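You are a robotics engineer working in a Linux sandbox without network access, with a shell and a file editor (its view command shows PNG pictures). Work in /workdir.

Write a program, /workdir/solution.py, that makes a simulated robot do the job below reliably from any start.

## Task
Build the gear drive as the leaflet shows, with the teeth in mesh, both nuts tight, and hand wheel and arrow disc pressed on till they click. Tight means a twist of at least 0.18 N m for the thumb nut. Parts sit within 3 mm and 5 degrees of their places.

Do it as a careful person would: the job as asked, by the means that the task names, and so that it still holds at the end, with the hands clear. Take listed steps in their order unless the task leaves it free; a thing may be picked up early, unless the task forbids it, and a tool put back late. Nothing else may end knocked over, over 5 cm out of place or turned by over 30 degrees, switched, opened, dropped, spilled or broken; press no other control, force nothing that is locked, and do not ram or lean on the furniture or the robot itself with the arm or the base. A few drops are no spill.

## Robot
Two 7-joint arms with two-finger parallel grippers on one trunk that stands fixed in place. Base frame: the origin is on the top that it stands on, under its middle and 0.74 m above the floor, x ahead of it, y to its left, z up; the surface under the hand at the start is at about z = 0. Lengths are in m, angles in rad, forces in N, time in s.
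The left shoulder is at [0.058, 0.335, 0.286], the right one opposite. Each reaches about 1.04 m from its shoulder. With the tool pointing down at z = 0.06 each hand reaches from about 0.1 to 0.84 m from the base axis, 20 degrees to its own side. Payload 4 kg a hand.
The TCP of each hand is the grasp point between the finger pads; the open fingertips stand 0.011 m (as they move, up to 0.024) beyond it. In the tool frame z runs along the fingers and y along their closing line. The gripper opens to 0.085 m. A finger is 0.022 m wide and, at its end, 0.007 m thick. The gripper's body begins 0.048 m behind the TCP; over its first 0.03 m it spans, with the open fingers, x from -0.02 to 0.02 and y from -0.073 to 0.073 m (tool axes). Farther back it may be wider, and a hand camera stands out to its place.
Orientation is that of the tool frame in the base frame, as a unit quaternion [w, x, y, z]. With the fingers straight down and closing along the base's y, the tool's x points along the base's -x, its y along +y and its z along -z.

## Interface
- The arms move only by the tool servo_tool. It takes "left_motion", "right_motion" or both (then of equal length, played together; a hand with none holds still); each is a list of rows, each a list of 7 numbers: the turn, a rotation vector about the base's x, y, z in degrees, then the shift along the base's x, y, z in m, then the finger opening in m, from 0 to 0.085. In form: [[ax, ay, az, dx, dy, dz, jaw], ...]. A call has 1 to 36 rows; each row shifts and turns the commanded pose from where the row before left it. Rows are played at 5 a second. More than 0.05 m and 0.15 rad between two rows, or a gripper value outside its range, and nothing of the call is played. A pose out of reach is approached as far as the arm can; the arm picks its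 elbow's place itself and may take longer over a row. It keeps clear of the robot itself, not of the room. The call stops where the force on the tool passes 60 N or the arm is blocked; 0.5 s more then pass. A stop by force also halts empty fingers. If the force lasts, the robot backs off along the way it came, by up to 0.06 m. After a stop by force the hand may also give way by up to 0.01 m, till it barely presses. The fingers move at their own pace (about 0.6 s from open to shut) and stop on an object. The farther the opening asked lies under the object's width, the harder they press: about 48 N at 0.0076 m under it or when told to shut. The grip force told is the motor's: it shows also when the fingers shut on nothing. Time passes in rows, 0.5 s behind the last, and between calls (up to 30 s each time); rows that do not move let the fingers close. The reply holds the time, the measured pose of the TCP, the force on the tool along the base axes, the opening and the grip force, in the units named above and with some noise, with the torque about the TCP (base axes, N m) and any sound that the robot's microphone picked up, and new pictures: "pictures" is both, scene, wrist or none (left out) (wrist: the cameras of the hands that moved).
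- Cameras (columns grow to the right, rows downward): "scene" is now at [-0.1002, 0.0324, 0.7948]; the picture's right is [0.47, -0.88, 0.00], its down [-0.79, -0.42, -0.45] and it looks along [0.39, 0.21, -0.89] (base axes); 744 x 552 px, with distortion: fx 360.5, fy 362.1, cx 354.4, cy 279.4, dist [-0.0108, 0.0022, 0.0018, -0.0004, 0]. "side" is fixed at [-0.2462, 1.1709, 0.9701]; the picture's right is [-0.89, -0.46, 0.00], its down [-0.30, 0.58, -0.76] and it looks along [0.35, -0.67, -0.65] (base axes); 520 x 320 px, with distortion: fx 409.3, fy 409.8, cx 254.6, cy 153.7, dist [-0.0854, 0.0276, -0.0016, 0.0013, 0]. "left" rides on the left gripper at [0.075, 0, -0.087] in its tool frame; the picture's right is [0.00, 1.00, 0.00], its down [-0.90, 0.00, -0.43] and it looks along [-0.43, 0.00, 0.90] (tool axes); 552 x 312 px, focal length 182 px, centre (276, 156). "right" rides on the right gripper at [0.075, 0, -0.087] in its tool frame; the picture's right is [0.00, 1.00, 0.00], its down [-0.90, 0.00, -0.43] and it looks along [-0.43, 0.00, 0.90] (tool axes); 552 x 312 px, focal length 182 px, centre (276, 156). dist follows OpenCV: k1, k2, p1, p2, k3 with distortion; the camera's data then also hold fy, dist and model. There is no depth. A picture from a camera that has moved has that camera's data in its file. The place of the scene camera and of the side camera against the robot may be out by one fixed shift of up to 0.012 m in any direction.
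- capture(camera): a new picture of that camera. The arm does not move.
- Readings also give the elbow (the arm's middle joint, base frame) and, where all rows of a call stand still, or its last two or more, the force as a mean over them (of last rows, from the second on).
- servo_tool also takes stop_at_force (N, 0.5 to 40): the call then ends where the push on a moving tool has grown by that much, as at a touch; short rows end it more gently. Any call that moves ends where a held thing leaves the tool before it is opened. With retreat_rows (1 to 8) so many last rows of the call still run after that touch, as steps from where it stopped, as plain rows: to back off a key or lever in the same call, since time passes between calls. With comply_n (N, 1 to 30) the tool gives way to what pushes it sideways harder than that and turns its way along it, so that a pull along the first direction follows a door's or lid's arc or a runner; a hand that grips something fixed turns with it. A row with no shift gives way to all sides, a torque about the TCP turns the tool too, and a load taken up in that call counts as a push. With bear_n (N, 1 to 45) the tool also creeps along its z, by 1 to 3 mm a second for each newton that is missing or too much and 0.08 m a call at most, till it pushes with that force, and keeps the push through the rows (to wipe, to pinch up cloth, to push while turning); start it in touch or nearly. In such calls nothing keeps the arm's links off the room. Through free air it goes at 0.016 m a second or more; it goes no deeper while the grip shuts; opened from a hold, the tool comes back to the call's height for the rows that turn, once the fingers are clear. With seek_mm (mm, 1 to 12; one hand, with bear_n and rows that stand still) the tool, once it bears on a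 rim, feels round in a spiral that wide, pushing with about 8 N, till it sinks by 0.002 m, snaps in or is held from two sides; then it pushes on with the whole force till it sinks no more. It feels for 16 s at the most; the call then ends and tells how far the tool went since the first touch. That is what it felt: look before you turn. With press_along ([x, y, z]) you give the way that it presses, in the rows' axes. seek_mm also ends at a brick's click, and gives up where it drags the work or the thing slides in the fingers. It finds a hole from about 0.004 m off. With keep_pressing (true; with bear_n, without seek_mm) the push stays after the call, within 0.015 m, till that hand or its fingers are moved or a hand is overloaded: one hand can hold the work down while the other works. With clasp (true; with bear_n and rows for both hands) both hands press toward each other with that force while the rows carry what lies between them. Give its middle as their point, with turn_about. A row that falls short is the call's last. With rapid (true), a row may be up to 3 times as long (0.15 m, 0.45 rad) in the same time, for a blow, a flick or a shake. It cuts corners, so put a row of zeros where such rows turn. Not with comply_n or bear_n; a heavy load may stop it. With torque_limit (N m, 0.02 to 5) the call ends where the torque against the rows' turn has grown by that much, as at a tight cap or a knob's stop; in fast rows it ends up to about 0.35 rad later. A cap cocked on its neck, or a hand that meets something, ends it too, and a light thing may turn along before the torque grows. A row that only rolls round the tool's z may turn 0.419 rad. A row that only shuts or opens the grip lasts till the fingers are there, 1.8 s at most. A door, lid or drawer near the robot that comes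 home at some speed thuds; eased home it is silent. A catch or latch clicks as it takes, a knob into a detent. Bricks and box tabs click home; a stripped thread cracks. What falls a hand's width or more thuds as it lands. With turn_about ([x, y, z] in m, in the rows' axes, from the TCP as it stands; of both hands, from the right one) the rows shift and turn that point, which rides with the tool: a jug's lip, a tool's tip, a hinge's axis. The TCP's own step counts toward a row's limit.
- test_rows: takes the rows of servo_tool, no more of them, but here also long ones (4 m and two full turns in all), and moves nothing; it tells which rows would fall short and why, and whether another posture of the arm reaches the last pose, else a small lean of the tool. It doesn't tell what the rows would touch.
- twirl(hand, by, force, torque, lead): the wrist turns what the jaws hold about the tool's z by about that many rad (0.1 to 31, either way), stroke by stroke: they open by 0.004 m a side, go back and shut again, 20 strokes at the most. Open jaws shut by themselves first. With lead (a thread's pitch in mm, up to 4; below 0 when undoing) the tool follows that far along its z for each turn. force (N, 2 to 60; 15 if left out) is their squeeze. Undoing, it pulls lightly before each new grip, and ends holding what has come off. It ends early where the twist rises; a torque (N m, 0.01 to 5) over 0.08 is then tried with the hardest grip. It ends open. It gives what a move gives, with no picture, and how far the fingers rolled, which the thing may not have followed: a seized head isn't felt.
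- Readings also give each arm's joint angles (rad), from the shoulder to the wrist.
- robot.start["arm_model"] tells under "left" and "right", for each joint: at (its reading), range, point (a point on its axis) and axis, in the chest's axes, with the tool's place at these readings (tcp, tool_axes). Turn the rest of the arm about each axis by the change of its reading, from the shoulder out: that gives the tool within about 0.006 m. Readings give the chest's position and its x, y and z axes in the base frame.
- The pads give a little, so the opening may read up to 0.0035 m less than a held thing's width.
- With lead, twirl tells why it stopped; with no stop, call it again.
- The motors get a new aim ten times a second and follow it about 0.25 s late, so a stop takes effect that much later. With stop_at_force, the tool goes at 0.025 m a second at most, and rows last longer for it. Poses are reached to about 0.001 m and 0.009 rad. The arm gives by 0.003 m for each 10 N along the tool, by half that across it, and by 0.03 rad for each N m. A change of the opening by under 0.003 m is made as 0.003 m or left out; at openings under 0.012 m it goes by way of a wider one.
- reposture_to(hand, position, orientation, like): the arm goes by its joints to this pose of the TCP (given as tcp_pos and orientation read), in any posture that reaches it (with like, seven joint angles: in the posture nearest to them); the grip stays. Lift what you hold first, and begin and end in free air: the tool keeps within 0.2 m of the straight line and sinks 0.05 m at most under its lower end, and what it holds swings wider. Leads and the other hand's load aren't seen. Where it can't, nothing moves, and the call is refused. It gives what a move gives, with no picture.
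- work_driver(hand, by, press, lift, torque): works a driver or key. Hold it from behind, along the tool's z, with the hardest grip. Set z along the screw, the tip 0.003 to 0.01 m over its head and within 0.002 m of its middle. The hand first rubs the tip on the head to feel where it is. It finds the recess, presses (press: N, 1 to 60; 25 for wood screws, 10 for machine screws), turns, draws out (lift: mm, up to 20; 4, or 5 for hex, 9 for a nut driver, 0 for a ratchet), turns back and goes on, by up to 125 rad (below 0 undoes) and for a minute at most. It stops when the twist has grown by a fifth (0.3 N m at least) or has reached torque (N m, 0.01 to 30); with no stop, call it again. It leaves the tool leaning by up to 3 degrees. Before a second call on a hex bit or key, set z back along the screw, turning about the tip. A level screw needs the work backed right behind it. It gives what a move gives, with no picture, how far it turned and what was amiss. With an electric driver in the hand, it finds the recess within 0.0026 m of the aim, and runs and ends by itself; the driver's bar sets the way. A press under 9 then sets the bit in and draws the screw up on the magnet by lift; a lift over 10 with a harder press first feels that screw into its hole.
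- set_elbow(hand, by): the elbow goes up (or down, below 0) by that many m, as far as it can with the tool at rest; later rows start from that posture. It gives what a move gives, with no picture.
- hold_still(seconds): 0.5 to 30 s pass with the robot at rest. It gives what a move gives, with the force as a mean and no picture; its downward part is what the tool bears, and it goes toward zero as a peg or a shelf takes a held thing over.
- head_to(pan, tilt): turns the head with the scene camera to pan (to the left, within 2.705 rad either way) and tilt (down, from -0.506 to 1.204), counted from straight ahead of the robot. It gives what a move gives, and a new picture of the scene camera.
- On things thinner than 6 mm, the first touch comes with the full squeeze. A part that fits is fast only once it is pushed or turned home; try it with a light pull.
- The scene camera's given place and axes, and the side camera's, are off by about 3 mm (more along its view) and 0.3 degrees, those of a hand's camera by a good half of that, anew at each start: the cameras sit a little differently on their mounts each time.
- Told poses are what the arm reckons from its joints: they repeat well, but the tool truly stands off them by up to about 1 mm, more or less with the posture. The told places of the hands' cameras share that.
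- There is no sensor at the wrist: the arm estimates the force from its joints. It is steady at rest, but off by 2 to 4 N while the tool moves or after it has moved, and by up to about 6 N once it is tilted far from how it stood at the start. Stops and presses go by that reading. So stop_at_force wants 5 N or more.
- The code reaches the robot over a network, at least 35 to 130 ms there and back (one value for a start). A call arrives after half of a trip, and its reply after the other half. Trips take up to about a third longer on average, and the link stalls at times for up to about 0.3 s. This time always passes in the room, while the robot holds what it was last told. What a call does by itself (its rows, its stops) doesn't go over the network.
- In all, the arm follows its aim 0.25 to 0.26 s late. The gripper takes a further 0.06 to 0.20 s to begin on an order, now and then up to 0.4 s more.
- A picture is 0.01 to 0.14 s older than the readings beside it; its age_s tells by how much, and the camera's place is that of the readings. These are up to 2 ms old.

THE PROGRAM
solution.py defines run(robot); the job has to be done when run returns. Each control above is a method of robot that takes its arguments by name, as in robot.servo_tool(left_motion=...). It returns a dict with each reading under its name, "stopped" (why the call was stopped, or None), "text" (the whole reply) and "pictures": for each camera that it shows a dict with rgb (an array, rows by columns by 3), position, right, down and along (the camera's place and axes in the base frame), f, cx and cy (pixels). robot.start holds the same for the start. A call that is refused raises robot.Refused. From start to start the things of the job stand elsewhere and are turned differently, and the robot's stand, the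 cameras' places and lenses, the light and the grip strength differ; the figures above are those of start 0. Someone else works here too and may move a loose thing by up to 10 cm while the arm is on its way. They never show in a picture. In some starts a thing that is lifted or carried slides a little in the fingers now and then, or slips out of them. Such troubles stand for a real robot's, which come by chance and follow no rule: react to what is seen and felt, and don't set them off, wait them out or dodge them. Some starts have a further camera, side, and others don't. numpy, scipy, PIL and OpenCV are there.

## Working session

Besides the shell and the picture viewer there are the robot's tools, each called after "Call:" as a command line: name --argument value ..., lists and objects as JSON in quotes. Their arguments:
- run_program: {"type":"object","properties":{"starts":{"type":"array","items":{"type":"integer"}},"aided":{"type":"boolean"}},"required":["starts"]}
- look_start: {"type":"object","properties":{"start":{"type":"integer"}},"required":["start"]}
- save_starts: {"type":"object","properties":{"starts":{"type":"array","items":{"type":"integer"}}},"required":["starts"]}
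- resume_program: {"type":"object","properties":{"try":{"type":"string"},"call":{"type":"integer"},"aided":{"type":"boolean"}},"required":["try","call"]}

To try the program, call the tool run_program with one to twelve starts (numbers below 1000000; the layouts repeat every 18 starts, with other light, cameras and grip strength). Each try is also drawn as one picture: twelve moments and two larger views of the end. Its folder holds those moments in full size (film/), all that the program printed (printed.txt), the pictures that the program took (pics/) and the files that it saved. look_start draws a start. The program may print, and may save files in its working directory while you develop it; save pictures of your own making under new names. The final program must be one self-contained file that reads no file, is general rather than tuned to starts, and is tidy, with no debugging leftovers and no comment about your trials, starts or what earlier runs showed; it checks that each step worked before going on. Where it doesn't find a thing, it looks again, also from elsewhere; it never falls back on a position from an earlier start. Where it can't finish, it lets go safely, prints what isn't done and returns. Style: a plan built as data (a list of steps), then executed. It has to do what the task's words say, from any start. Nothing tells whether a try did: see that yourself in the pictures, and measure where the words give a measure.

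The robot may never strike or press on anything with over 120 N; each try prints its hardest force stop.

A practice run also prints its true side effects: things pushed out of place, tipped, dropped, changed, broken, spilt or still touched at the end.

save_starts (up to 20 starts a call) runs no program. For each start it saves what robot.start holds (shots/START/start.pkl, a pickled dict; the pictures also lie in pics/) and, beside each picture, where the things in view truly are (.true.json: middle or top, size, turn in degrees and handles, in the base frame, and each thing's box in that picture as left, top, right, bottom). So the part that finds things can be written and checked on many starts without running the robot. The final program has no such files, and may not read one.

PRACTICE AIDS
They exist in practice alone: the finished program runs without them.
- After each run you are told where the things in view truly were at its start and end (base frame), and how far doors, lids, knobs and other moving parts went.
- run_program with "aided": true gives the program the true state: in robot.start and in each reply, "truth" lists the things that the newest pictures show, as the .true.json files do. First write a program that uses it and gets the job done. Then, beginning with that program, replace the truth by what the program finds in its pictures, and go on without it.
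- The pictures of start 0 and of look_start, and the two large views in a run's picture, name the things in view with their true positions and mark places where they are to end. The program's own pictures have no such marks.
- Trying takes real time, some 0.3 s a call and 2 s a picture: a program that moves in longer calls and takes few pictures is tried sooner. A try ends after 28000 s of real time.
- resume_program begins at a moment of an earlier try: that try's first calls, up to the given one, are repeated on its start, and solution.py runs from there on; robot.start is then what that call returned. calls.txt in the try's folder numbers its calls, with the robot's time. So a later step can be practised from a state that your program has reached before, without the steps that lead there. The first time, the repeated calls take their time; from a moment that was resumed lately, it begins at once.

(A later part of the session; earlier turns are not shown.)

```bash
cd /workdir && ls runs | tail -15 && wc -l dev/src/*.py && cat dev/src/10_head.py dev/src/20_plan.py
```

```text
012_start5
012_start6
012_start7
012_start8
012_start9
013_start20
013_start21
013_start24
013_start26
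013_start27
013_start30
013_start31
013_start33
013_start34
013_start35
  230 dev/src/10_head.py
   42 dev/src/20_plan.py
  311 dev/src/30_vision.py
  295 dev/src/35_arm.py
  623 dev/src/40_job.py
 1501 total
"""Builds the gear drive of the leaflet: PLAN lists the steps and Job carries them out.

Lengths are in metres and angles in radians, except in the tables of the kit (millimetres).
A frame is a 4 x 4 matrix. A tool pose is (x, y, z, yaw, tilt): the fingers close across the
heading `yaw` and point down, swung toward that heading by `tilt`.
"""
import itertools
from contextlib import suppress
from dataclasses import dataclass

import cv2
import numpy as np
from scipy.spatial.transform import Rotation

MM = 0.001
DEG = np.pi / 180
TURN = 2 * np.pi


class Setback(Exception):
    """An attempt at a step did not work; the step may be tried again."""


class OutOfReach(Setback):
    """The arm has no way to any of the poses that would do."""


# ---------------------------------------------------------------- geometry

def wrap(angle, period=TURN):
    return (angle + period / 2) % period - period / 2


def length(vectors):
    return np.linalg.norm(vectors, axis=-1)


def unit(vectors):
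    return vectors / (length(vectors)[..., None] + 1e-12)


def frame(x=0.0, y=0.0, z=0.0, yaw=0.0, pitch=0.0):
    """The frame at a point, turned about z and then about its own y. Takes arrays too."""
    x, y, z, yaw, pitch = np.broadcast_arrays(x, y, z, yaw, pitch)
    cy, sy, cp, sp, o = np.cos(yaw), np.sin(yaw), np.cos(pitch), np.sin(pitch), 0.0 * x
    cells = [cy * cp, -sy, cy * sp, x, sy * cp, cy, sy * sp, y, -sp, o, cp, z, o, o, o, o + 1]
    return np.stack(cells, -1).reshape(x.shape + (4, 4))


def nudge(values):
    """The frame shifted by the first three values and turned by the rotation vector after them."""
    moved = frame(*values[:3])
    moved[:3, :3] = Rotation.from_rotvec(values[3:6]).as_matrix()
    return moved


def between(start, end, shares):
    """Frames on the straight way from one frame to another."""
    gap = within(start, end)
    values = np.r_[gap[:3, 3], Rotation.from_matrix(gap[:3, :3]).as_rotvec()]
    return np.array([start @ nudge(share * values) for share in shares])


def apart(one, other):
    """The distance and the angle between two frames."""
    gap = within(one, other)
    return np.array([length(gap[:3, 3]), Rotation.from_matrix(gap[:3, :3]).magnitude()])


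def carry(frames, points):
    """Points given in a frame (or in each of many), told in the frame outside."""
    turned = np.asarray(points, float) @ np.swapaxes(frames[..., :3, :3], -1, -2)
    return turned + (frames[:3, 3] if frames.ndim == 2 else frames[..., None, :3, 3])


def within(outer, inner):
    """The frame `inner` as seen from the frame `outer`."""
    return np.linalg.inv(outer) @ inner


def yaw_of(place):
    return np.arctan2(place[1, 0] - place[0, 1], place[0, 0] + place[1, 1])


def combinations(*choices):
    """Every way to choose one of each, as one array for each choice."""
    return np.array(list(itertools.product(*choices)), float).T


def lean_of(place):
    return np.arccos(np.clip(place[2, 2], -1, 1))


# ---------------------------------------------------------------- the kit

class Prism:
    """An upright prism over an outline; a clockwise outline is a hole, a flat one a marking."""

    def __init__(self, outline, low, high, radius=0.0):
        self.outline = np.array(outline, float) * MM
        self.low, self.high, self.radius = low * MM, high * MM, radius * MM
        self.solid = high > low and cv2.contourArea(np.float32(outline), True) > 0

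    def samples(self):
        """Points along the outline and the normals there, away from the material."""
        points, normals = [], []
        for a, b in zip(self.outline, np.roll(self.outline, -1, 0)):
            count = max(1, round(np.sqrt(length(b - a) / MM) * 3 - 3))
            for share in (np.arange(count) + 1) / (count + 1):
                points.append(a + share * (b - a))
                normals.append(unit(np.array([b[1] - a[1], a[0] - b[0]])))
        return np.array(points), np.array(normals)


def cylinder(radius, low, high, x=0.0, way=1):
    angles = way * np.linspace(0, TURN, 4 * round(4 + radius / 2), endpoint=False)
    return Prism(np.c_[x + radius * np.cos(angles), radius * np.sin(angles)], low, high, radius)


def hole(radius, low, high, x=0.0):
    return cylinder(radius, low, high, x, way=-1)


def box(x0, x1, y0, y1, low, high):
    return Prism([(x0, y0), (x1, y0), (x1, y1), (x0, y1)], low, high)


def toothed(teeth, low, high):
    """A gear wheel. On its x axis the small one has a tooth and the large one a gap."""
    flank = [(-3.0, 1.9), (0.0, 1.6), (2.2, 0.6)]
    tooth = np.array([1.25 * teeth + r - 1j * w for r, w in flank]
                     + [1.25 * teeth + r + 1j * w for r, w in flank[::-1]])
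    angles = (np.arange(teeth) + (0.5 if teeth == LARGE else 0)) * TURN / teeth
    outline = (np.exp(1j * angles)[:, None] * tooth).ravel()
    return Prism(np.c_[outline.real, outline.imag], low, high)


class Shape:
    """A part made of prisms, its origin in the middle of its foot."""

    CELL, BEVEL = 0.25 * MM, 0.6 * MM

    def __init__(self, name, colour, prisms, width=0, tips=(0, 0), symmetry=0):
        self.name, self.colour, self.prisms = name, colour, prisms
        self.width = width * MM                # where the fingers take it
        self.tips = np.array(tips) * MM        # lowest and highest place for the fingertips
        self.symmetry = symmetry * DEG         # the turn after which it looks alike; 0 if round
        self.height = max(prism.high for prism in prisms)
        self.radius = max(length(prism.outline).max() for prism in prisms)
        self.relief = np.zeros((2 * int(self.radius / self.CELL) + 9,) * 2, np.float32)
        rims = []
        for prism in prisms:
            cells = np.int32(np.round(prism.outline / self.CELL)) + len(self.relief) // 2
            cv2.fillPoly(self.relief, [cells], prism.high if prism.solid else prism.low)
            points, normals = prism.samples()
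            one = np.ones(len(points))
            for z, other in sorted({(prism.low, prism.high), (prism.high, prism.low)}):
                inset = np.sign(other - z) * self.BEVEL if prism.solid and prism.radius else 0
                rims.append(np.c_[points, (z + inset) * one, normals, 0 * one, (other - z) * one])
        self.rims = np.vstack(rims)

    def contains(self, points):
        cells = np.round(points[..., :2] / self.CELL).astype(int) + len(self.relief) // 2
        cells = cells.clip(0, len(self.relief) - 1)
        return (points[..., 2] > 0) & (points[..., 2] < self.relief[cells[..., 1], cells[..., 0]])

    def edges(self, eye, focal):
        """The edge points that a camera at `eye` can make out, and the edges' directions there."""
        points, normals, wall = self.rims[:, :3], self.rims[:, 3:6], self.rims[:, 6]
        facing = (unit(eye - points) * normals).sum(1)
        wall_pixels = np.abs(wall) * facing * focal / length(eye - points)
        keep = np.where(wall > 0, facing > 0, (wall_pixels <= 0) | (wall_pixels > 3.5))
        points, normals = points[keep], normals[keep]
        ways = np.cross([0, 0, 1], normals)
        for prism in self.prisms:
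            centre = prism.outline.mean(0)
            away = eye[:2] - centre
            if prism.solid and prism.radius and length(away) > prism.radius + 0.2 * abs(eye[2]):
                heights = np.arange(prism.low + 1.5 * MM, prism.high - MM, 2 * MM)
                for side in (-1, 1):
                    angle = np.arctan2(away[1], away[0]) + side * np.arccos(prism.radius / length(away))
                    out = np.tile([np.cos(angle), np.sin(angle), 0], (len(heights), 1))
                    points = np.vstack([points, np.c_[centre + prism.radius * out[:, :2], heights]])
                    normals = np.vstack([normals, out])
                    ways = np.vstack([ways, 0 * out + [0, 0, 1]])
        steps = np.arange(1, 60, 1.5)[:, None, None] * MM
        hidden = self.contains(points + 0.5 * MM * normals + steps * unit(eye - points)).any(0)
        return points[~hidden], ways[~hidden]

    def faces(self, place):
        """The faces of the part standing at `place`: together they cover its silhouette."""
        for prism in self.prisms:
            if prism.solid:
                one = np.ones(len(prism.outline))
                low, high = (carry(place, np.c_[prism.outline, z * one]) for z in (prism.low, prism.high))
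                yield np.stack([low, high])
                yield np.stack([low, high, np.roll(high, 1, 0), np.roll(low, 1, 0)], 1)


TRAY, RIM = 5 * MM, 13 * MM                        # heights of a tray's floor and of its rim
SMALL, LARGE = 12, 20                              # numbers of teeth
SHAFTS = {-60: 35.5, -20: 52, 20: 52, 60: 45.5}    # place along the bed: height
POSTS = (-110, 110)
LEAFLET, LEAN = (0.19, 0.21, 0.265), 30 * DEG      # its depth, half width and height; how it leans back

PINS = Shape("shafts and posts", "grey", [cylinder(2.8, 12, top, x) for x, top in SHAFTS.items()]
             + [cylinder(8, 10, 43, x) for x in POSTS] + [cylinder(2.8, 43, 61, x) for x in POSTS])
BED = Shape("bed", "grey", [box(-129.5, 129.5, -44.6, 44.6, 0, 9.5)]
            + [box(x - 23.5, x + 23.5, -29.7, -24.8, 10, 10) for x in (-60, 60)]
            + [cylinder(8, 10, 12, x) for x in SHAFTS] + PINS.prisms)
SHORT = Shape("short spacer", "white", [cylinder(9, 0, 10), hole(3.1, 0, 10)], 18, (1.5, 5))
TALL = Shape("tall spacer", "black", [cylinder(8.8, 0.3, 19.7), hole(3.1, 0, 20)], 18, (4, 14))
RED = Shape("red pinion", "red", [toothed(SMALL, 0, 9), cylinder(7.5, 9, 40), cylinder(4.5, 40, 49)],
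            15, (17, 25), 30)
YELLOW, GREEN = (Shape(colour + " double gear", colour,
                       [toothed(LARGE, 0, 9), toothed(SMALL, 9, 19), hole(3.3, 0, 19)], 54, (1.5, 4), 90)
                 for colour in ("yellow", "green"))
BLUE = Shape("blue gear", "blue", [toothed(LARGE, 0, 9), cylinder(7.5, 9, 20), cylinder(4.5, 20, 29)],
             54, (1.5, 4), 18)
BAR = Shape("bridge bar", "white", [box(-123, 123, -13, 13, 0, 6)]
            + [hole(3.65, 0, 6, x) for x in (-110, -20, 20, 110)]
            + [hole(8, 0, 6, x) for x in (-60, 60)], 26, (-0.5, 1), 180)
NUT = Shape("thumb nut", "black", [cylinder(13, 4, 14.6), hole(3.1, 0, 15)], 26, (4, 10))
WHEEL = Shape("hand wheel", "orange", [cylinder(24, 0, 12), hole(4.7, 0, 12), cylinder(4, 12, 30, 17)],
              48, (2, 7), 360)
DISC = Shape("arrow disc", "black",
             [cylinder(20.9, 0.6, 11.2), hole(4.7, 0, 11.7), Prism([(-6.5, 6), (6.5, 6), (0, 20)], 12.1, 12.1)],
             42, (2, 7), 360)


# ---------------------------------------------------------------- the plan

@dataclass(frozen=True)
class Step:
    action: str             # the method of Job that does it
    part: Shape
    x: float                # the part's place along the bed, from TURN to SLOW
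    z: float                # the height of its foot afterwards
    entry: float = 61       # the height of the tip of what it slides onto
    meshes: Shape = None    # the gear whose teeth it meets

    def seat(self, spin=0.0):
        """The part's frame in the bed's."""
        return frame(self.x * MM, 0, self.z * MM, spin)

    def __str__(self):
        return f"{self.action} the {self.part.name} at {self.x:+} mm"


PLAN = [
    Step("mount", SHORT, 20, 12, SHAFTS[20]),
    Step("mount", TALL, 60, 12, SHAFTS[60]),
    Step("mount", RED, -60, 12, SHAFTS[-60]),
    Step("mount", YELLOW, -20, 12, SHAFTS[-20], meshes=RED),
    Step("mount", SHORT, -20, 31, SHAFTS[-20]),
    Step("mount", GREEN, 20, 22, SHAFTS[20], meshes=YELLOW),
    Step("mount", BLUE, 60, 32, SHAFTS[60], meshes=GREEN),
    Step("mount", BAR, 0, 43),
    Step("mount", NUT, -110, 55),
    Step("tighten", NUT, -110, 49),
    Step("mount", NUT, 110, 55),
    Step("tighten", NUT, 110, 49),
    Step("mount", WHEEL, -60, 53.3),
    Step("press", WHEEL, -60, 52),
    Step("mount", DISC, 60, 53.3),
    Step("press", DISC, 60, 52),
]
PITCH = 1 * MM      # of the studs' thread
TIGHT = 0.27        # N m, half as much again as is asked
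ATTEMPTS = 8        # at each step
```

```bash
cd /workdir && cat dev/src/35_arm.py
```

```text
# ---------------------------------------------------------------- the hand

DOWN = np.diag([-1.0, 1.0, -1.0, 1.0])
OPEN = 0.085
TRAVEL = 0.135          # height of the TCP on its way from place to place
AMPLE = 0.035           # distance to keep from the leaflet
YAWS = np.arange(0, TURN, 18 * DEG)

# Balls (x, y, z, radius) round the hand and the wrist, in the tool's frame.
HAND = np.array([(0.08, 0, -0.104, 0.02), (-0.036, 0, -0.105, 0.022), (0, 0, -0.09, 0.04),
                 (0, 0, -0.15, 0.047), (0, 0, -0.21, 0.047), (0, 0, -0.31, 0.055),
                 (0.055, 0.03, -0.15, 0.018), (0.055, -0.03, -0.15, 0.018),
                 (0, 0.045, -0.04, 0.028), (0, -0.045, -0.04, 0.028),
                 (0, 0.022, 0.008, 0.016), (0, -0.022, 0.008, 0.016)])
# Rods (end, end, radius) round the trunk and the arms' columns.
STAND = [((0, 0, 0), (0, 0, 0.05), 0.05), ((-0.08, 0, 0.1), (0.052, 0, 0.1), 0.033),
         ((0, 0, 0.11), (-0.12, 0, 0.78), 0.025),
         ((0.06, 0.33, 0), (0.06, 0.33, 0.29), 0.05), ((0.06, -0.33, 0), (0.06, -0.33, 0.29), 0.05)]


def tool_frame(poses):
    x, y, z, yaw, tilt = np.moveaxis(np.asarray(poses, float), -1, 0)
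    return frame(x, y, z, yaw, -tilt) @ DOWN


def pose_of(tool):
    yaw, tilt = np.arctan2(-tool[..., 0, 1], tool[..., 1, 1]), np.arctan2(-tool[..., 2, 0], -tool[..., 2, 2])
    return np.concatenate([tool[..., :3, 3], np.stack([yaw, tilt], -1)], -1)


def poses_that_put(points, targets, yaws, tilts):
    """The tool poses that bring points of the tool's frame to the targets."""
    poses = np.stack(np.broadcast_arrays(0.0, 0.0, 0.0, yaws, tilts), -1)
    poses[:, :3] = targets - (tool_frame(poses)[:, :3, :3] @ np.asarray(points)[..., None])[..., 0]
    return poses


def fingertip(width):
    """How far the fingertips stand beyond the TCP at an opening."""
    return np.sqrt(0.0571 ** 2 - (width / 2 - 0.0049) ** 2) - 0.0327


def gripper_blocks(width):
    """The corners of the pads, the links and the palm, in the tool's frame."""
    tip, y = fingertip(width) / MM, width / 2 / MM
    pad = [(11, y + 1, tip), (11, y + 8, tip), (11, y + 1, tip - 38), (11, y + 16, tip - 30)]
    link = [(13.5, y + 6, tip - 38), (8, y + 29, tip - 36), (19.5, y + 3, tip - 46), (19.5, 8, -80), (8, 75, -75)]
    palm = [(14, 0, -48), (14, 40, -48), (40, 0, -80), (40, 40, -80)]
    return [np.vstack([np.multiply(block, (front, side, 1)) for front in (-1, 1)]) * MM
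            for block in (pad, link, palm) for side in (-1, 1)]


def crowding(poses, points, shut, opened):
    """How much the gripper, at any opening between the two, is hemmed in by the points.

    It is 0 with room to spare, 1 at a touch and up to 9 where they are well in its way.
    """
    room = np.ones(len(poses))
    for index, tool in enumerate(tool_frame(poses) if len(points) else []):
        x, y, z = carry(np.linalg.inv(tool), points).T
        back = (fingertip(shut) - z) / MM
        deep = np.where((x > 0) & (back > 100), 100, np.interp(back, [30, 45, 80, 100], [11, 20, 20, 55]))
        wide = opened / 2 + np.interp(back, [0, 12, 30, 36, 50], [7.5, 9, 16, 30, 73 - opened / 2 / MM]) * MM
        inner = np.where(back < 60, shut / 2 - np.abs(y), -1)
        room[index] = np.max([np.abs(x) - deep * MM, np.abs(y) - wide, inner, -2.5 * back * MM], 0).min()
    return np.clip(1 - room / (4 * MM), 0, 3) ** 2


def ways_to_take(part, place):
    """Tool poses that have the part between the pads, their tilt against it, and their cost."""
    yaws, slides = ([0, np.pi], np.arange(-45, 46, 15)) if part is BAR else (YAWS, [0, -3, 3, -6, 6])
    yaw, tilt, slide, rise = combinations(yaw_of(place) + yaws, np.arange(-60, 46, 15) * DEG, slides, [0, 0.5, 1])
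    axis = place[:3, 2]
    ahead, aside = axis[0] * np.cos(yaw) + axis[1] * np.sin(yaw), axis[1] * np.cos(yaw) - axis[0] * np.sin(yaw)
    edge = np.clip(tilt / (30 * DEG), -1, 1) * 7 + slide
    corner = (11 - edge * np.sign(tilt)) * np.sin(np.abs(tilt)) * MM
    height = np.interp(rise, [0, 1], part.tips) + corner
    poses = poses_that_put(np.c_[edge * MM, 0 * edge, 0 * edge + fingertip(part.width)],
                           place[:3, 3] + np.outer(height, axis), yaw, tilt + np.arctan2(-ahead, axis[2]))
    cost = np.abs(tilt) / (30 * DEG) + (slide / max(slides)) ** 2 + 0.5 * rise + np.abs(aside) / (8 * DEG)
    sound = (tilt == 0) | ((np.abs(edge) <= 7) & (height < part.prisms[0].high - 3 * MM) & (part is not BAR))
    return poses[sound], tilt[sound], cost[sound]


# ---------------------------------------------------------------- the arms

class Arm:
    """One arm: what it can reach, how it moves and what its camera sees."""

    UPPER, FORE, WRIST = 0.4208, 0.3143, 0.3095

    def __init__(self, robot, name, side, sounds):
        self.robot, self.name, self.side, self.sounds = robot, name, side, sounds
        self.shoulder = np.array([0.06, 0.33 * side, 0.286])
        self.reading = robot.start
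        self.aim, self.jaw = self.tool, OPEN
        self.mount = within(self.tool, camera_frame(robot.start["pictures"][name]))
        self.correction = np.eye(4)     # from the camera's told place to its true one
        self.bed = None                 # the bed's frame as this arm has measured it
        self.load, self.grip = None, None     # the part in the fingers, and its frame in the tool's

    @property
    def tool(self):
        tool = frame(*self.reading[self.name + "_tcp_pos"])
        tool[:3, :3] = Rotation.from_quat(np.roll(self.reading[self.name + "_orientation"], -1)).as_matrix()
        return tool

    @property
    def width(self):
        return self.reading[self.name + "_width"]

    @property
    def joints(self):
        return self.reading[self.name + "_joint angles"]

    @property
    def twist(self):
        return self.reading[self.name + "_wrist_torque"][2]

    @property
    def foot(self):
        """The height of the load's foot."""
        return (self.tool @ self.grip)[2, 3]

    @property
    def tips(self):
        """The height of the fingertips' lowest corner."""
        return carry(self.tool, [(x, 0, fingertip(self.width)) for x in (-0.011, 0.011)])[:, 2].min()

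    def poses_to_stand(self, points, spins):
        """The tool poses that have the load upright at the points, turned by the spins."""
        tilt = np.arctan2(-self.grip[0, 2], -self.grip[2, 2])
        turned = yaw_of(tool_frame([0, 0, 0, 0, tilt]) @ self.grip)
        return poses_that_put(self.grip[:3, 3], points, np.asarray(spins) - turned, tilt)

    def balls(self):
        """Balls round the hand and what it holds, in the tool's frame."""
        if self.load is not BAR:
            return HAND
        along = carry(self.grip, np.outer(np.linspace(-0.11, 0.11, 11), [1, 0, 0]))
        return np.vstack([HAND, np.c_[along, np.full(len(along), 0.014)]])

    def postures(self, poses, spare=1.0):
        """Which of the poses lie within the joints' ranges; the centres and radii of balls round the arm."""
        tools = tool_frame(poses)
        wrist = tools[:, :3, 3] - self.WRIST * tools[:, :3, 2] - self.shoulder
        span, azimuth = length(wrist), np.arctan2(wrist[:, 1], wrist[:, 0])
        upper, fore = self.UPPER, self.FORE
        lift = (np.arccos(wrist[:, 2] / span)
                - np.arccos(np.clip((upper ** 2 - fore ** 2 + span ** 2) / (2 * upper * span), -1, 1)))
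        bend = np.arccos(np.clip((span ** 2 - upper ** 2 - fore ** 2) / (2 * upper * fore), -1, 1))
        forearm = frame(yaw=azimuth, pitch=lift + bend)
        hand = within(forearm, tools)
        swing, flex = np.arctan2(hand[:, 1, 2], hand[:, 0, 2]), np.arccos(hand[:, 2, 2].clip(-1, 1))
        roll = np.arctan2(-hand[:, 2, 1], hand[:, 2, 0])
        able = ((span > 0.255 + 0.01 * spare) & (span < 0.725 - 0.008 * spare) & (flex > 0.08)
                & (flex < 2.0 - 0.1 * spare) & (np.abs(swing) < 2.0) & (np.abs(roll) < 3.0 - 0.2 * spare))
        balls = self.balls()
        arm = (wrist + self.shoulder)[:, None] - forearm[:, None, :3, 2] * np.c_[[0.1, 0.2, 0.3]]
        return able, np.concatenate([carry(tools, balls[:, :3]), arm], 1), np.r_[balls[:, 3], [0.055] * 3]

    def reaches(self, poses, spare=1.0):
        """Which of the poses the arm can take up, clear of the robot itself."""
        able, centres, radii = self.postures(poses, spare)
        other_arm = (self.shoulder * [1, -1, 1], self.shoulder * [1, -1, 2.5], 0.075)
        for start, end, radius in [*STAND, other_arm]:
            rod = np.subtract(end, start)
            nearest = start + np.clip((centres - start) @ rod / (rod @ rod), 0, 1)[..., None] * rod
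            able &= (length(centres - nearest) - radii).min(1) > radius + (5 + 5 * spare) * MM
        return able

    def rows(self, frames):
        path = np.array([self.aim, *frames])
        turns = Rotation.from_matrix(path[1:, :3, :3] @ np.swapaxes(path[:-1, :3, :3], 1, 2))
        shifts = np.diff(path[:, :3, 3].round(4), axis=0)     # the robot counts in tenths of a millimetre
        rows = np.c_[turns.as_rotvec() / DEG, shifts, np.full(len(frames), self.jaw)]
        return {self.name + "_motion": rows.tolist()}

    def can_follow(self, frames):
        """Asks the robot whether it could lead the tool through the frames."""
        few = np.unique(np.linspace(0, len(frames) - 1, 36).round().astype(int))
        text = self.robot.test_rows(**self.rows(frames[few]))["text"]
        if "every row is in reach" not in text: log("   test_rows:", pose_of(frames[-1]), text[:300])  #DEV
        return "every row is in reach" in text

    def play(self, frames, **options):
        """Leads the tool through the frames, one a row. Returns why it stopped early, if it did."""
        for first in range(0, len(frames), 36):
            chunk = frames[first:first + 36]
            self.reading = self.robot.servo_tool(**self.rows(chunk), **options)
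            self.sounds.add(str(self.reading.get("heard")))
            self.aim = chunk[-1]
            trace(self, chunk, options)  #DEV
            if self.reading["stopped"] or "bear_n" in options:
                self.aim = self.tool
                return self.reading["stopped"]
        return None

    def line(self, goal, stride=0.04):
        count = max(1, int(np.ceil((apart(self.aim, goal) / [stride, 0.14]).max())))
        return between(self.aim, goal, np.arange(1, count + 1) / count)

    def glide(self, frames):
        """Moves through free air and comes to rest."""
        stopped = self.play([*frames, frames[-1]])
        if stopped:
            raise Setback(f"the {self.name} arm was stopped on its way ({stopped})")
        off = (apart(self.aim, self.tool) / [1.5 * MM, 1 * DEG]).max()
        self.aim = between(self.aim, self.tool, [1 if off > 1 else 0.4])[0]
        if off > 8:
            raise Setback(f"the {self.name} arm fell short of its aim")

    def lower(self, by, force):
        """Goes down gently. Tells whether it met something before the end."""
        return bool(self.play(self.line(frame(z=-by) @ self.aim, 3 * MM), stop_at_force=force))

    def rise(self, to=TRAVEL):
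        if self.aim[2, 3] < to - 5 * MM:
            self.glide(self.line(frame(z=to - self.aim[2, 3]) @ self.aim, 0.025))

    def set_jaw(self, opening):
        self.jaw = float(np.clip(opening, 0, OPEN))
        self.play([self.aim])

    def let_go(self):
        part, self.load = self.load, None
        self.set_jaw(part.width + 10 * MM)

    def raise_elbow(self):
        self.reading = self.robot.set_elbow(hand=self.name, by=0.2)
        self.aim = self.tool

    def unwind(self, pose):
        """Goes to a parking pose by the joints, to end with none of them wound up."""
        turn = np.roll(Rotation.from_matrix(tool_frame(pose)[:3, :3]).as_quat(), 1)
        like = [self.side * float(wrap(np.pi - pose[3])), 0.25, 0, 1.6, 0, 1.3, 0]
        self.reading = self.robot.reposture_to(hand=self.name, position=pose[:3].tolist(),
                                               orientation=turn.tolist(), like=like)
        self.aim = self.tool

    def swing(self, start, end):
        """The poses on the way between two places, each (azimuth, radius, z, yaw, tilt).

        Azimuth and radius are those of the wrist, from the shoulder.
        """
        def poses(count):
            azimuth, radius, z, yaw, tilt = np.linspace(start, end, count + 1).T
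            xy = (complex(*self.shoulder[:2]) + radius * np.exp(1j * azimuth)
                  + self.WRIST * np.sin(tilt) * np.exp(1j * yaw))
            return np.c_[xy.real, xy.imag, z, yaw, tilt]

        steps = np.diff(poses(10), axis=0)
        return poses(int(10 * max(length(steps[:, :3]).max() / 0.04, length(steps[0, 3:]) / 0.13) + 0.95))[1:]

    def routes(self, goal):
        """Ways to a pose, as lists of poses: the plain swing first, then higher ones and detours."""
        poses = np.array([pose_of(self.aim), goal])
        x, y, _ = (carry(tool_frame(poses), [[0, 0, -self.WRIST]])[:, 0] - self.shoulder).T
        azimuth = np.arctan2(y, x)
        start, last = np.c_[azimuth, np.hypot(x, y), poses[:, 2], azimuth + (poses[:, 3] - azimuth) % TURN, poses[:, 4]]
        detours = [None, *itertools.product([0.5, 0.25, 0.75], [0.3, 0.38, 0.46, 0.25])]
        for extra_turn, detour, height in itertools.product([0, TURN], detours, [TRAVEL, 0.22, 0.33]):
            end = last - [0, 0, 0, np.copysign(extra_turn, last[3] - start[3]), 0]
            up, over = (np.r_[place[:2], max(place[2], height), place[3:]] for place in (start, end))
            corners = [start, up, over, end]
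            if detour:
                corners.insert(2, up + detour[0] * (over - up))
                corners[2][1] = detour[1]
            legs = np.vstack([self.swing(a, b) for a, b in itertools.pairwise(corners)])
            yield np.vstack([legs, goal])

    def travel(self, goal, is_clear, onward=()):
        """Goes to a pose, if there is a way there and on through the onward frames."""
        sound = (route for route in self.routes(goal)
                 if self.reaches(route[min(2, len(route) - 1):], 0).all() and is_clear(self, route))
        for route in itertools.islice(sound, 6):
            if self.can_follow(np.array([*tool_frame(route), *onward])):
                self.glide([*self.line(tool_frame(route[0])), *tool_frame(route[1:])])
                return True
        log("   no route", self.name, pose_of(self.aim), goal)  #DEV
        return False

    def look(self):
        """A picture from this hand, with the gripper masked, and the tool's frame as it was taken."""
        picture = self.robot.capture(camera=self.name)["pictures"][self.name]
        view = View(picture, self.correction)
        view.tool = camera_frame(picture) @ np.linalg.inv(self.mount)
        mask = np.zeros(view.hidden.shape, np.uint8)
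        for block in gripper_blocks(self.width):
            cv2.fillConvexPoly(mask, cv2.convexHull(np.int32(view.project(carry(view.tool, block)).round())), 1)
        view.hidden = mask > 0
        keep(self, picture, view)  #DEV
        return view
```

```bash
cd /workdir && sed -n 1,330p dev/src/40_job.py
```

```text
# ---------------------------------------------------------------- the job

class Table:
    """What the pictures have shown of the top: where it is bare, and where the leaflet stands."""

    def __init__(self, scene):
        self.patch = Patch((0.3, 0), 0.9, 5 * MM)
        self.bare = np.zeros(self.patch.xy.shape[:2], bool)
        self.leaflet = find_leaflet(scene)

    def add(self, view):
        wood, seen = (view.flatten(view.shows(*colours), self.patch, 0) > 0.5 for colours in (["wood"], view.colours))
        seen &= length(self.patch.xy - view.eye[:2]) < 1.5 * view.eye[2]
        self.bare = np.where(seen, wood, self.bare)

    def room(self, arm, poses):
        """How far the arm stays from the leaflet at each pose, up to what is ample."""
        _, centres, radii = arm.postures(poses)
        x, y, z = np.moveaxis(carry(np.linalg.inv(self.leaflet), centres), -1, 0)
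        depth, side, top = LEAFLET
        gaps = np.max([z * np.sin(LEAN) - x * np.cos(LEAN), x - depth, np.abs(y) - side - 0.015, z - top], 0)
        return np.minimum((gaps - radii).min(1), AMPLE)

    def is_clear(self, arm, route):
        room = self.room(arm, route)
        return room.min() > min(room[0], room[-1]) - 3 * MM


class Job:
    """Carries out the steps, and keeps track of what lies where."""

    def __init__(self, robot):
        self.robot, self.table = robot, Table(View(robot.start["pictures"]["scene"]))
        self.sounds = set()             # what was heard since a part was last taken up
        self.arms = [Arm(robot, "left", 1, self.sounds), Arm(robot, "right", -1, self.sounds)]
        self.out = list(self.arms)      # the arms that are not parked
        self.overview = []              # the views in which parts are sought
        self.close_ups = []             # views of single parts, which may show others too
        self.visited = []               # (part, point): where the overview no longer holds
        self.bed = None
        self.built = {}                 # mounting step: its part's frame in the bed's
        self.begin_step()

    def begin_step(self):
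        self.last_seen = None                           # where the step's part was last
        self.bumps = np.zeros((0, 3))                   # where the fingers met something unseen
        self.hits = {}                                  # (view, part): its sightings there
        self.tries = dict.fromkeys(self.arms, 0)
        self.turned = 0.0                               # how far the nut has been run down

    def do(self, step):
        """Tries a step till it works. Tells whether it did."""
        self.begin_step()
        for _ in range(ATTEMPTS):
            try:
                log("==", step)  #DEV
                self.free_hands(step)
                getattr(self, step.action)(step)
                return True
            except (Setback, self.robot.Refused) as why:
                print(f"{step}: {why}")
        return False

    def free_hands(self, step):
        for arm in self.out:
            arm.rise()
            if arm.load and arm.width > arm.load.width - 4 * MM:
                self.set_aside(arm, step)
            arm.load = None

    def finish(self, step):
        """Puts down what is still held and takes the hands away."""
        for action in (lambda: self.free_hands(step), self.park):
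            try:
                action()
            except (Setback, self.robot.Refused) as why:
                print(f"clearing the hands: {why}")

    # ------------------------------------------------------------ getting about

    def park(self, but=None):
        for arm in [arm for arm in self.out if arm is not but]:
            azimuth = arm.side * np.array([70, 55, 85]) * DEG
            spots = np.c_[0.39 * np.cos(azimuth), 0.39 * np.sin(azimuth), [0.01] * 3] + arm.shoulder
            arm.jaw = arm.jaw if arm.load else OPEN
            poses = poses_that_put([0, 0, 0], spots, azimuth + np.pi, 0)
            if not any(arm.travel(pose, self.table.is_clear) for pose in poses):
                arm.play(arm.line(frame(z=0.35 - arm.aim[2, 3]) @ arm.aim))
                arm.unwind(poses[0])
                log("   forced park", arm.name)  #DEV
            elif abs(arm.joints[2]) > 1:
                log("   unwinding", arm.name, arm.joints)  #DEV
                with suppress(self.robot.Refused):
                    arm.unwind(pose_of(arm.aim))
            self.out.remove(arm)

    def approach(self, arm, stops, costs, ends=None):
        """Takes the arm to the best of the stops from which it can go on to the end. Returns its index."""
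        ends = stops if ends is None else ends
        room = np.minimum(self.table.room(arm, stops), self.table.room(arm, ends))
        costs = costs + 0.15 * np.abs(wrap(stops[:, 3] - pose_of(arm.aim)[3])) + ((AMPLE - room) / 0.012) ** 2
        possible = arm.reaches(stops) & arm.reaches(ends) & (room > 0)
        for afresh in (False, True) if possible.any() else ():
            if abs(arm.joints[2]) > 1:
                log("   elbow", arm.name, arm.joints)  #DEV
                arm.raise_elbow()
            self.park(but=None if afresh or abs(arm.joints[2]) > 1.5 else arm)
            self.out, left = [arm], possible.copy()
            for _ in range(6):
                best = np.flatnonzero(left)[costs[left].argmin()]
                if arm.travel(stops[best], self.table.is_clear, [tool_frame(ends[best])]):
                    log("   at", arm.name, stops[best, :3] / MM, stops[best, 3:] / DEG, f"cost {costs[best]:.2f} room {room[best]:.3f}")  #DEV
                    return best
                left &= length(wrap(stops[:, 3:] - stops[best, 3:])) > 14 * DEG
                if not left.any():
                    break
        raise OutOfReach(f"the {arm.name} arm cannot get there")

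    def look_at(self, arm, point, distance=0.225, slant=0.0, yaw=None):
        """A picture of a point from above, or from about `slant` off the vertical."""
        yaws, tilts, ray = combinations((yaw or 0) + YAWS, np.array([0, -25, -45, 20]) * DEG,
                                        np.array([2, 11, 20, 27]) * DEG)
        ahead = arm.mount[:3, 3] + distance * np.c_[-np.sin(ray), 0 * ray, np.cos(ray)]
        poses = poses_that_put(ahead, point, yaws, tilts)
        poses[:, 2] = np.maximum(poses[:, 2], TRAVEL - 0.015)
        costs = np.abs(ray + tilts - slant) / (15 * DEG) + np.abs(tilts) / (25 * DEG)
        self.approach(arm, poses, costs + (0 if yaw is None else 2 * np.abs(wrap(yaws - yaw))))
        view = arm.look()
        if not arm.load:
            self.table.add(view)
        return view

    # ------------------------------------------------------------ finding things

    def survey(self):
        self.park()
        scene = View(self.robot.capture(camera="scene")["pictures"]["scene"])
        self.overview, self.close_ups, self.visited = [*(arm.look() for arm in self.arms), scene], [], []
        self.table.leaflet = find_leaflet(scene)
        for view in self.overview:
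            self.table.add(view)

    def wider_looks(self):
        """Widens the overview step by step. Yields how alike a thing must look to be worth a visit."""
        yield 0.6
        self.overview, self.close_ups = self.overview + self.close_ups, []
        yield 0.6
        self.survey()
        yield 0.55
        for arm, (x, y) in itertools.product(self.arms, [(0.15, 0.55), (0.4, 0.5), (0.38, 0.15), (0.15, 0.15)]):
            with suppress(OutOfReach):
                self.overview.append(self.look_at(arm, [x, arm.side * y, 0], distance=0.36))
                yield 0.6
        yield from [0.35] * 2

    def leads(self, part):
        """Places where the part may lie, the likeliest first."""
        if self.last_seen is not None and part is not BED:
            place, self.last_seen = self.last_seen, None
            yield place
        for least in self.wider_looks():
            for view in self.overview:
                if (view, part) not in self.hits:
                    self.hits[view, part] = list(self.sightings(view, part, *view.field()))
            hits = sorted((hit for view in self.overview for hit in self.hits[view, part]), key=lambda hit: -hit[0])
            log("   hits", least, [(round(s, 2), *np.int32(p[:2, 3] / MM).tolist()) for s, p in hits[:5]])  #DEV
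            fresh = (place for likeness, place in hits if likeness > least
                     and not any(kind is part and length(xy - place[:2, 3]) < 0.03 for kind, xy in self.visited))
            yield from itertools.islice(fresh, 3)

    def sightings(self, view, part, centre, reach):
        """(likeness, frame) for what looks like the loose part, and more so than like another."""
        taken = view.covered([] if part is BED else self.assembly(self.bed) + [(PINS, self.bed)])
        rivals = [other for other in (TALL, NUT, DISC) if other is not part and other.colour == part.colour]
        for likeness, place in scan(view, part, centre, reach):
            best_rival = max([hit[0] for other in rivals for hit in spot(view, other, place[:2, 3], 0.012)], default=0)
            if likeness > best_rival - 0.1 and view.read(taken, carry(place, [[[0, 0, 5 * MM]]])) < 0.5:
                astray = 0 if part is BED else max(0, apart(place, self.bed)[0] - 0.55)
                yield likeness - 0.3 * (likeness < best_rival) - 2 * float(astray), place

    def assembly(self, bed):
        return [(step.part, bed @ place) for step, place in self.built.items()]

    def assembly_points(self):
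        things = [(BED, self.bed), *self.assembly(self.bed)]
        return np.vstack([carry(place, part.rims[part.rims[:, 6] < 0, :3][::2]) for part, place in things])

    def find_bed(self, arm):
        """Finds the bed and which way round it lies."""
        for lead in itertools.chain([] if self.bed is None else [self.bed], self.leads(BED)):
            view = self.look_at(arm, lead[:3, 3], slant=11 * DEG, yaw=yaw_of(lead) + np.pi / 2)
            self.visited.append((BED, lead[:2, 3]))
            for place in [lead, *(hit[1] for hit in scan(view, BED, lead[:2, 3], 0.13))]:
                ways = [fit(BED, [view], way, UPRIGHT, self.assembly(way), (6, 4, 3, 2, 1.5))
                        for way in (place, place @ frame(yaw=np.pi))]
                place, share = max(ways, key=lambda way: label_contrast(view, way[0]))
                log("   bed", place[:3, 3] / MM, yaw_of(place) / DEG, share, [label_contrast(view, way[0]) for way in ways])  #DEV
                if share > 0.35 and label_contrast(view, place) > 0.3:
                    return place, view
        raise Setback("the bed is nowhere to be seen")

    def calibrate(self, arm):
        """Looks at the bed from several sides, and works out both its place and the camera's."""
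        if arm.bed is not None:
            return
        arm.correction, arm.jaw = np.eye(4), OPEN
        self.bed, first = self.find_bed(arm)
        bed, heading = self.bed @ frame(z=-self.bed[2, 3]), pose_of(first.tool)[3]
        views = [first] + [self.look_at(arm, carry(bed, [x, 0, 0]), 0.22, 20 * DEG, heading + turn)
                           for x, turn in ((-0.06, 0), (0.06, 0), (0.06, np.pi), (-0.06, np.pi))]

        def as_seen(values):
            moved = bed @ frame(values[6], values[7], 0, values[8])
            return [view.camera @ within(view.camera @ nudge(values), moved) for view in views]

        freedom = [2 * MM] * 3 + [0.05 * DEG] * 3 + [5 * MM, 5 * MM, 0.1]
        values, share = align(BED, views, as_seen, freedom, self.assembly(bed), (6, 5, 4, 3, 2, 1.5, 1.5))
        log("   calibrated", arm.name, values[:3] / MM, values[3:6] / DEG, f"share {share:.2f}")  #DEV
        if share < 0.35:
            raise Setback("the views of the bed disagree")
        arm.correction = nudge(values)
        self.bed = arm.bed = bed @ frame(values[6], values[7], 0, values[8])
        compare(BED, self.bed)  #DEV

    def check_bed(self, arm, view):
        """Makes sure that the bed still lies about where it was measured, and follows any creep."""
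        others = self.assembly(arm.bed) + ([(arm.load, view.tool @ arm.grip)] if arm.load else [])
        place, share = fit(BED, [view], arm.bed, (MM, MM, 0, 0, 0, 0.01), others, (2, 1.5))
        log("   bed check", within(arm.bed, place)[:2, 3] / MM, f"{yaw_of(within(arm.bed, place)) / DEG:.2f} share {share:.2f}")  #DEV
        moved = apart(place @ within(arm.bed, view.tool), view.tool)[0]
        if share < 0.25 or moved > 2 * MM:
            for each in self.arms:
                each.bed = None
            raise Setback("the bed has moved")
        self.bed = arm.bed = between(arm.bed, place, [0.4 if moved < MM else 0.8])[0]

    def recognise(self, view, part, lead):
        """The frame of the part that the view shows nearest to a point, or None."""
        hits = [hit for hit in self.sightings(view, part, lead, 0.13) if hit[0] > 0.4]
        log("   near", [(round(s, 2), *np.int32(p[:3, 3] / MM).tolist()) for s, p in hits][::2])  #DEV
        while hits:
            nearest = min((place for _, place in hits), key=lambda place: length(place[:3, 3] - lead))
            same = [place for _, place in hits if apart(place, nearest)[0] < part.radius]
            place, share = max((fit_any_spin(part, [view], place, LEVEL) for place in same[:2]), key=lambda r: r[1])
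            if share > 0.3:
                return place
            hits = [hit for hit in hits if apart(hit[1], nearest)[0] >= part.radius]
        return None

    def find(self, step):
        """Finds the step's part. Returns the arm that looks down on it, its view and the part's frame."""
        part = step.part
        for place in self.leads(part):
            for _ in range(3):
                arm, lead = self.arm_to_fetch(step, place), place[:3, 3]
                self.visited.append((part, lead[:2]))
                try:
                    self.calibrate(arm)
                    arm.jaw = OPEN
                    view = self.look_at(arm, lead, yaw=yaw_of(place) + np.pi / 2 if part is BAR else None)
                except OutOfReach:
                    self.tries[arm] += 1
                    break
                place = self.recognise(view, part, lead)
                if place is None:
                    break
                if length(place[:2, 3] - lead[:2]) < 0.03:
                    self.visited.append((part, place[:2, 3]))
                    self.close_ups.append(view)
                    self.last_seen = place
                    return arm, view, place
        raise Setback(f"the {part.name} is nowhere to be seen")

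    # ------------------------------------------------------------ fetching and carrying

    def serves(self, arm, step):
        """Whether the arm can work at the step's place with its fingers straight down."""
        yaws, heights = combinations(yaw_of(self.bed) + np.array([0, np.pi]), [step.z + 25, step.entry + 45])
        points = carry(self.bed, np.c_[0 * heights + step.x, 0 * heights, heights] * MM)
        return arm.reaches(poses_that_put([0, 0, 0], points, yaws, 0)).reshape(2, 2).all(1).any()

    def arm_to_fetch(self, step, place):
        poses, _, costs = ways_to_take(step.part, place)

        def bother(arm):
            best = np.sort(np.where(arm.reaches(poses), costs, 20))[:len(costs) // 30 + 1]
            return best.mean() + 3 * (not self.serves(arm, step)) + 0.3 * (arm not in self.out) + 0.4 * self.tries[arm]

        return min(self.arms, key=bother)

    def awkwardness(self, arm, step, place, poses):
        """For each way to take the part, how badly it suits the way in which the part has to go on."""
        holds, spins, costs = within(place, tool_frame(poses)), self.spins(step), []
        for spin in spins[::1 + len(spins) // 30]:
            ends = pose_of(self.bed @ frame(step.x * MM, 0, step.entry * MM, spin) @ holds)
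            costs.append(np.where(arm.reaches(ends, 1.3), 4 * np.sin(ends[:, 3] - yaw_of(self.bed)) ** 2, 5))
        return np.min(costs, 0)

    def take(self, arm, step, view, place):
        """Takes up a part that the view shows from above. Tells whether it lay level."""
        part = step.part
        self.tries[arm] += 1
        things, specks, level = surroundings(view, part, place)
        things, views = np.vstack([things, self.bumps, self.assembly_points()]), [view]
        arm.jaw = opened = part.width + 14 * MM
        for _ in range(2):
            planned = place = resting_place(part, views, place, level)
            poses, _, costs = ways_to_take(part, place)
            able = arm.reaches(poses)
            poses, costs = poses[able], costs[able] + self.awkwardness(arm, step, place, poses[able])
            crowded = crowding(poses, things, part.width, opened)
            costs += 2 * crowded + 0.2 * crowding(poses, specks, part.width, opened)
            roomy = crowded < 1 + self.tries[arm]
            if not roomy.any():
                self.tries[arm] += 8
                raise OutOfReach(f"the {arm.name} hand has no room beside the {part.name}")
            pose = self.hover(arm, poses[roomy], costs[roomy])
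            views.append(arm.look())
            again, share = fit(part, views[-1:], place, LEVEL)
            log("   again", within(place, again)[:2, 3] / MM, f"share {share:.2f}")  #DEV
            if share < 0.25 or apart(again, place)[0] > 6 * MM:
                raise Setback(f"the {part.name} is not where it was")
            place = resting_place(part, views, place, level)
            if lean_of(within(planned, place)) < 6 * DEG:
                break
        compare(part, place)  #DEV
        middle = [0, 0, part.tips.mean()]
        self.grasp(arm, part, place, frame(*(carry(place, middle) - carry(planned, middle))) @ tool_frame(pose))
        return lean_of(place) < 6 * DEG
```

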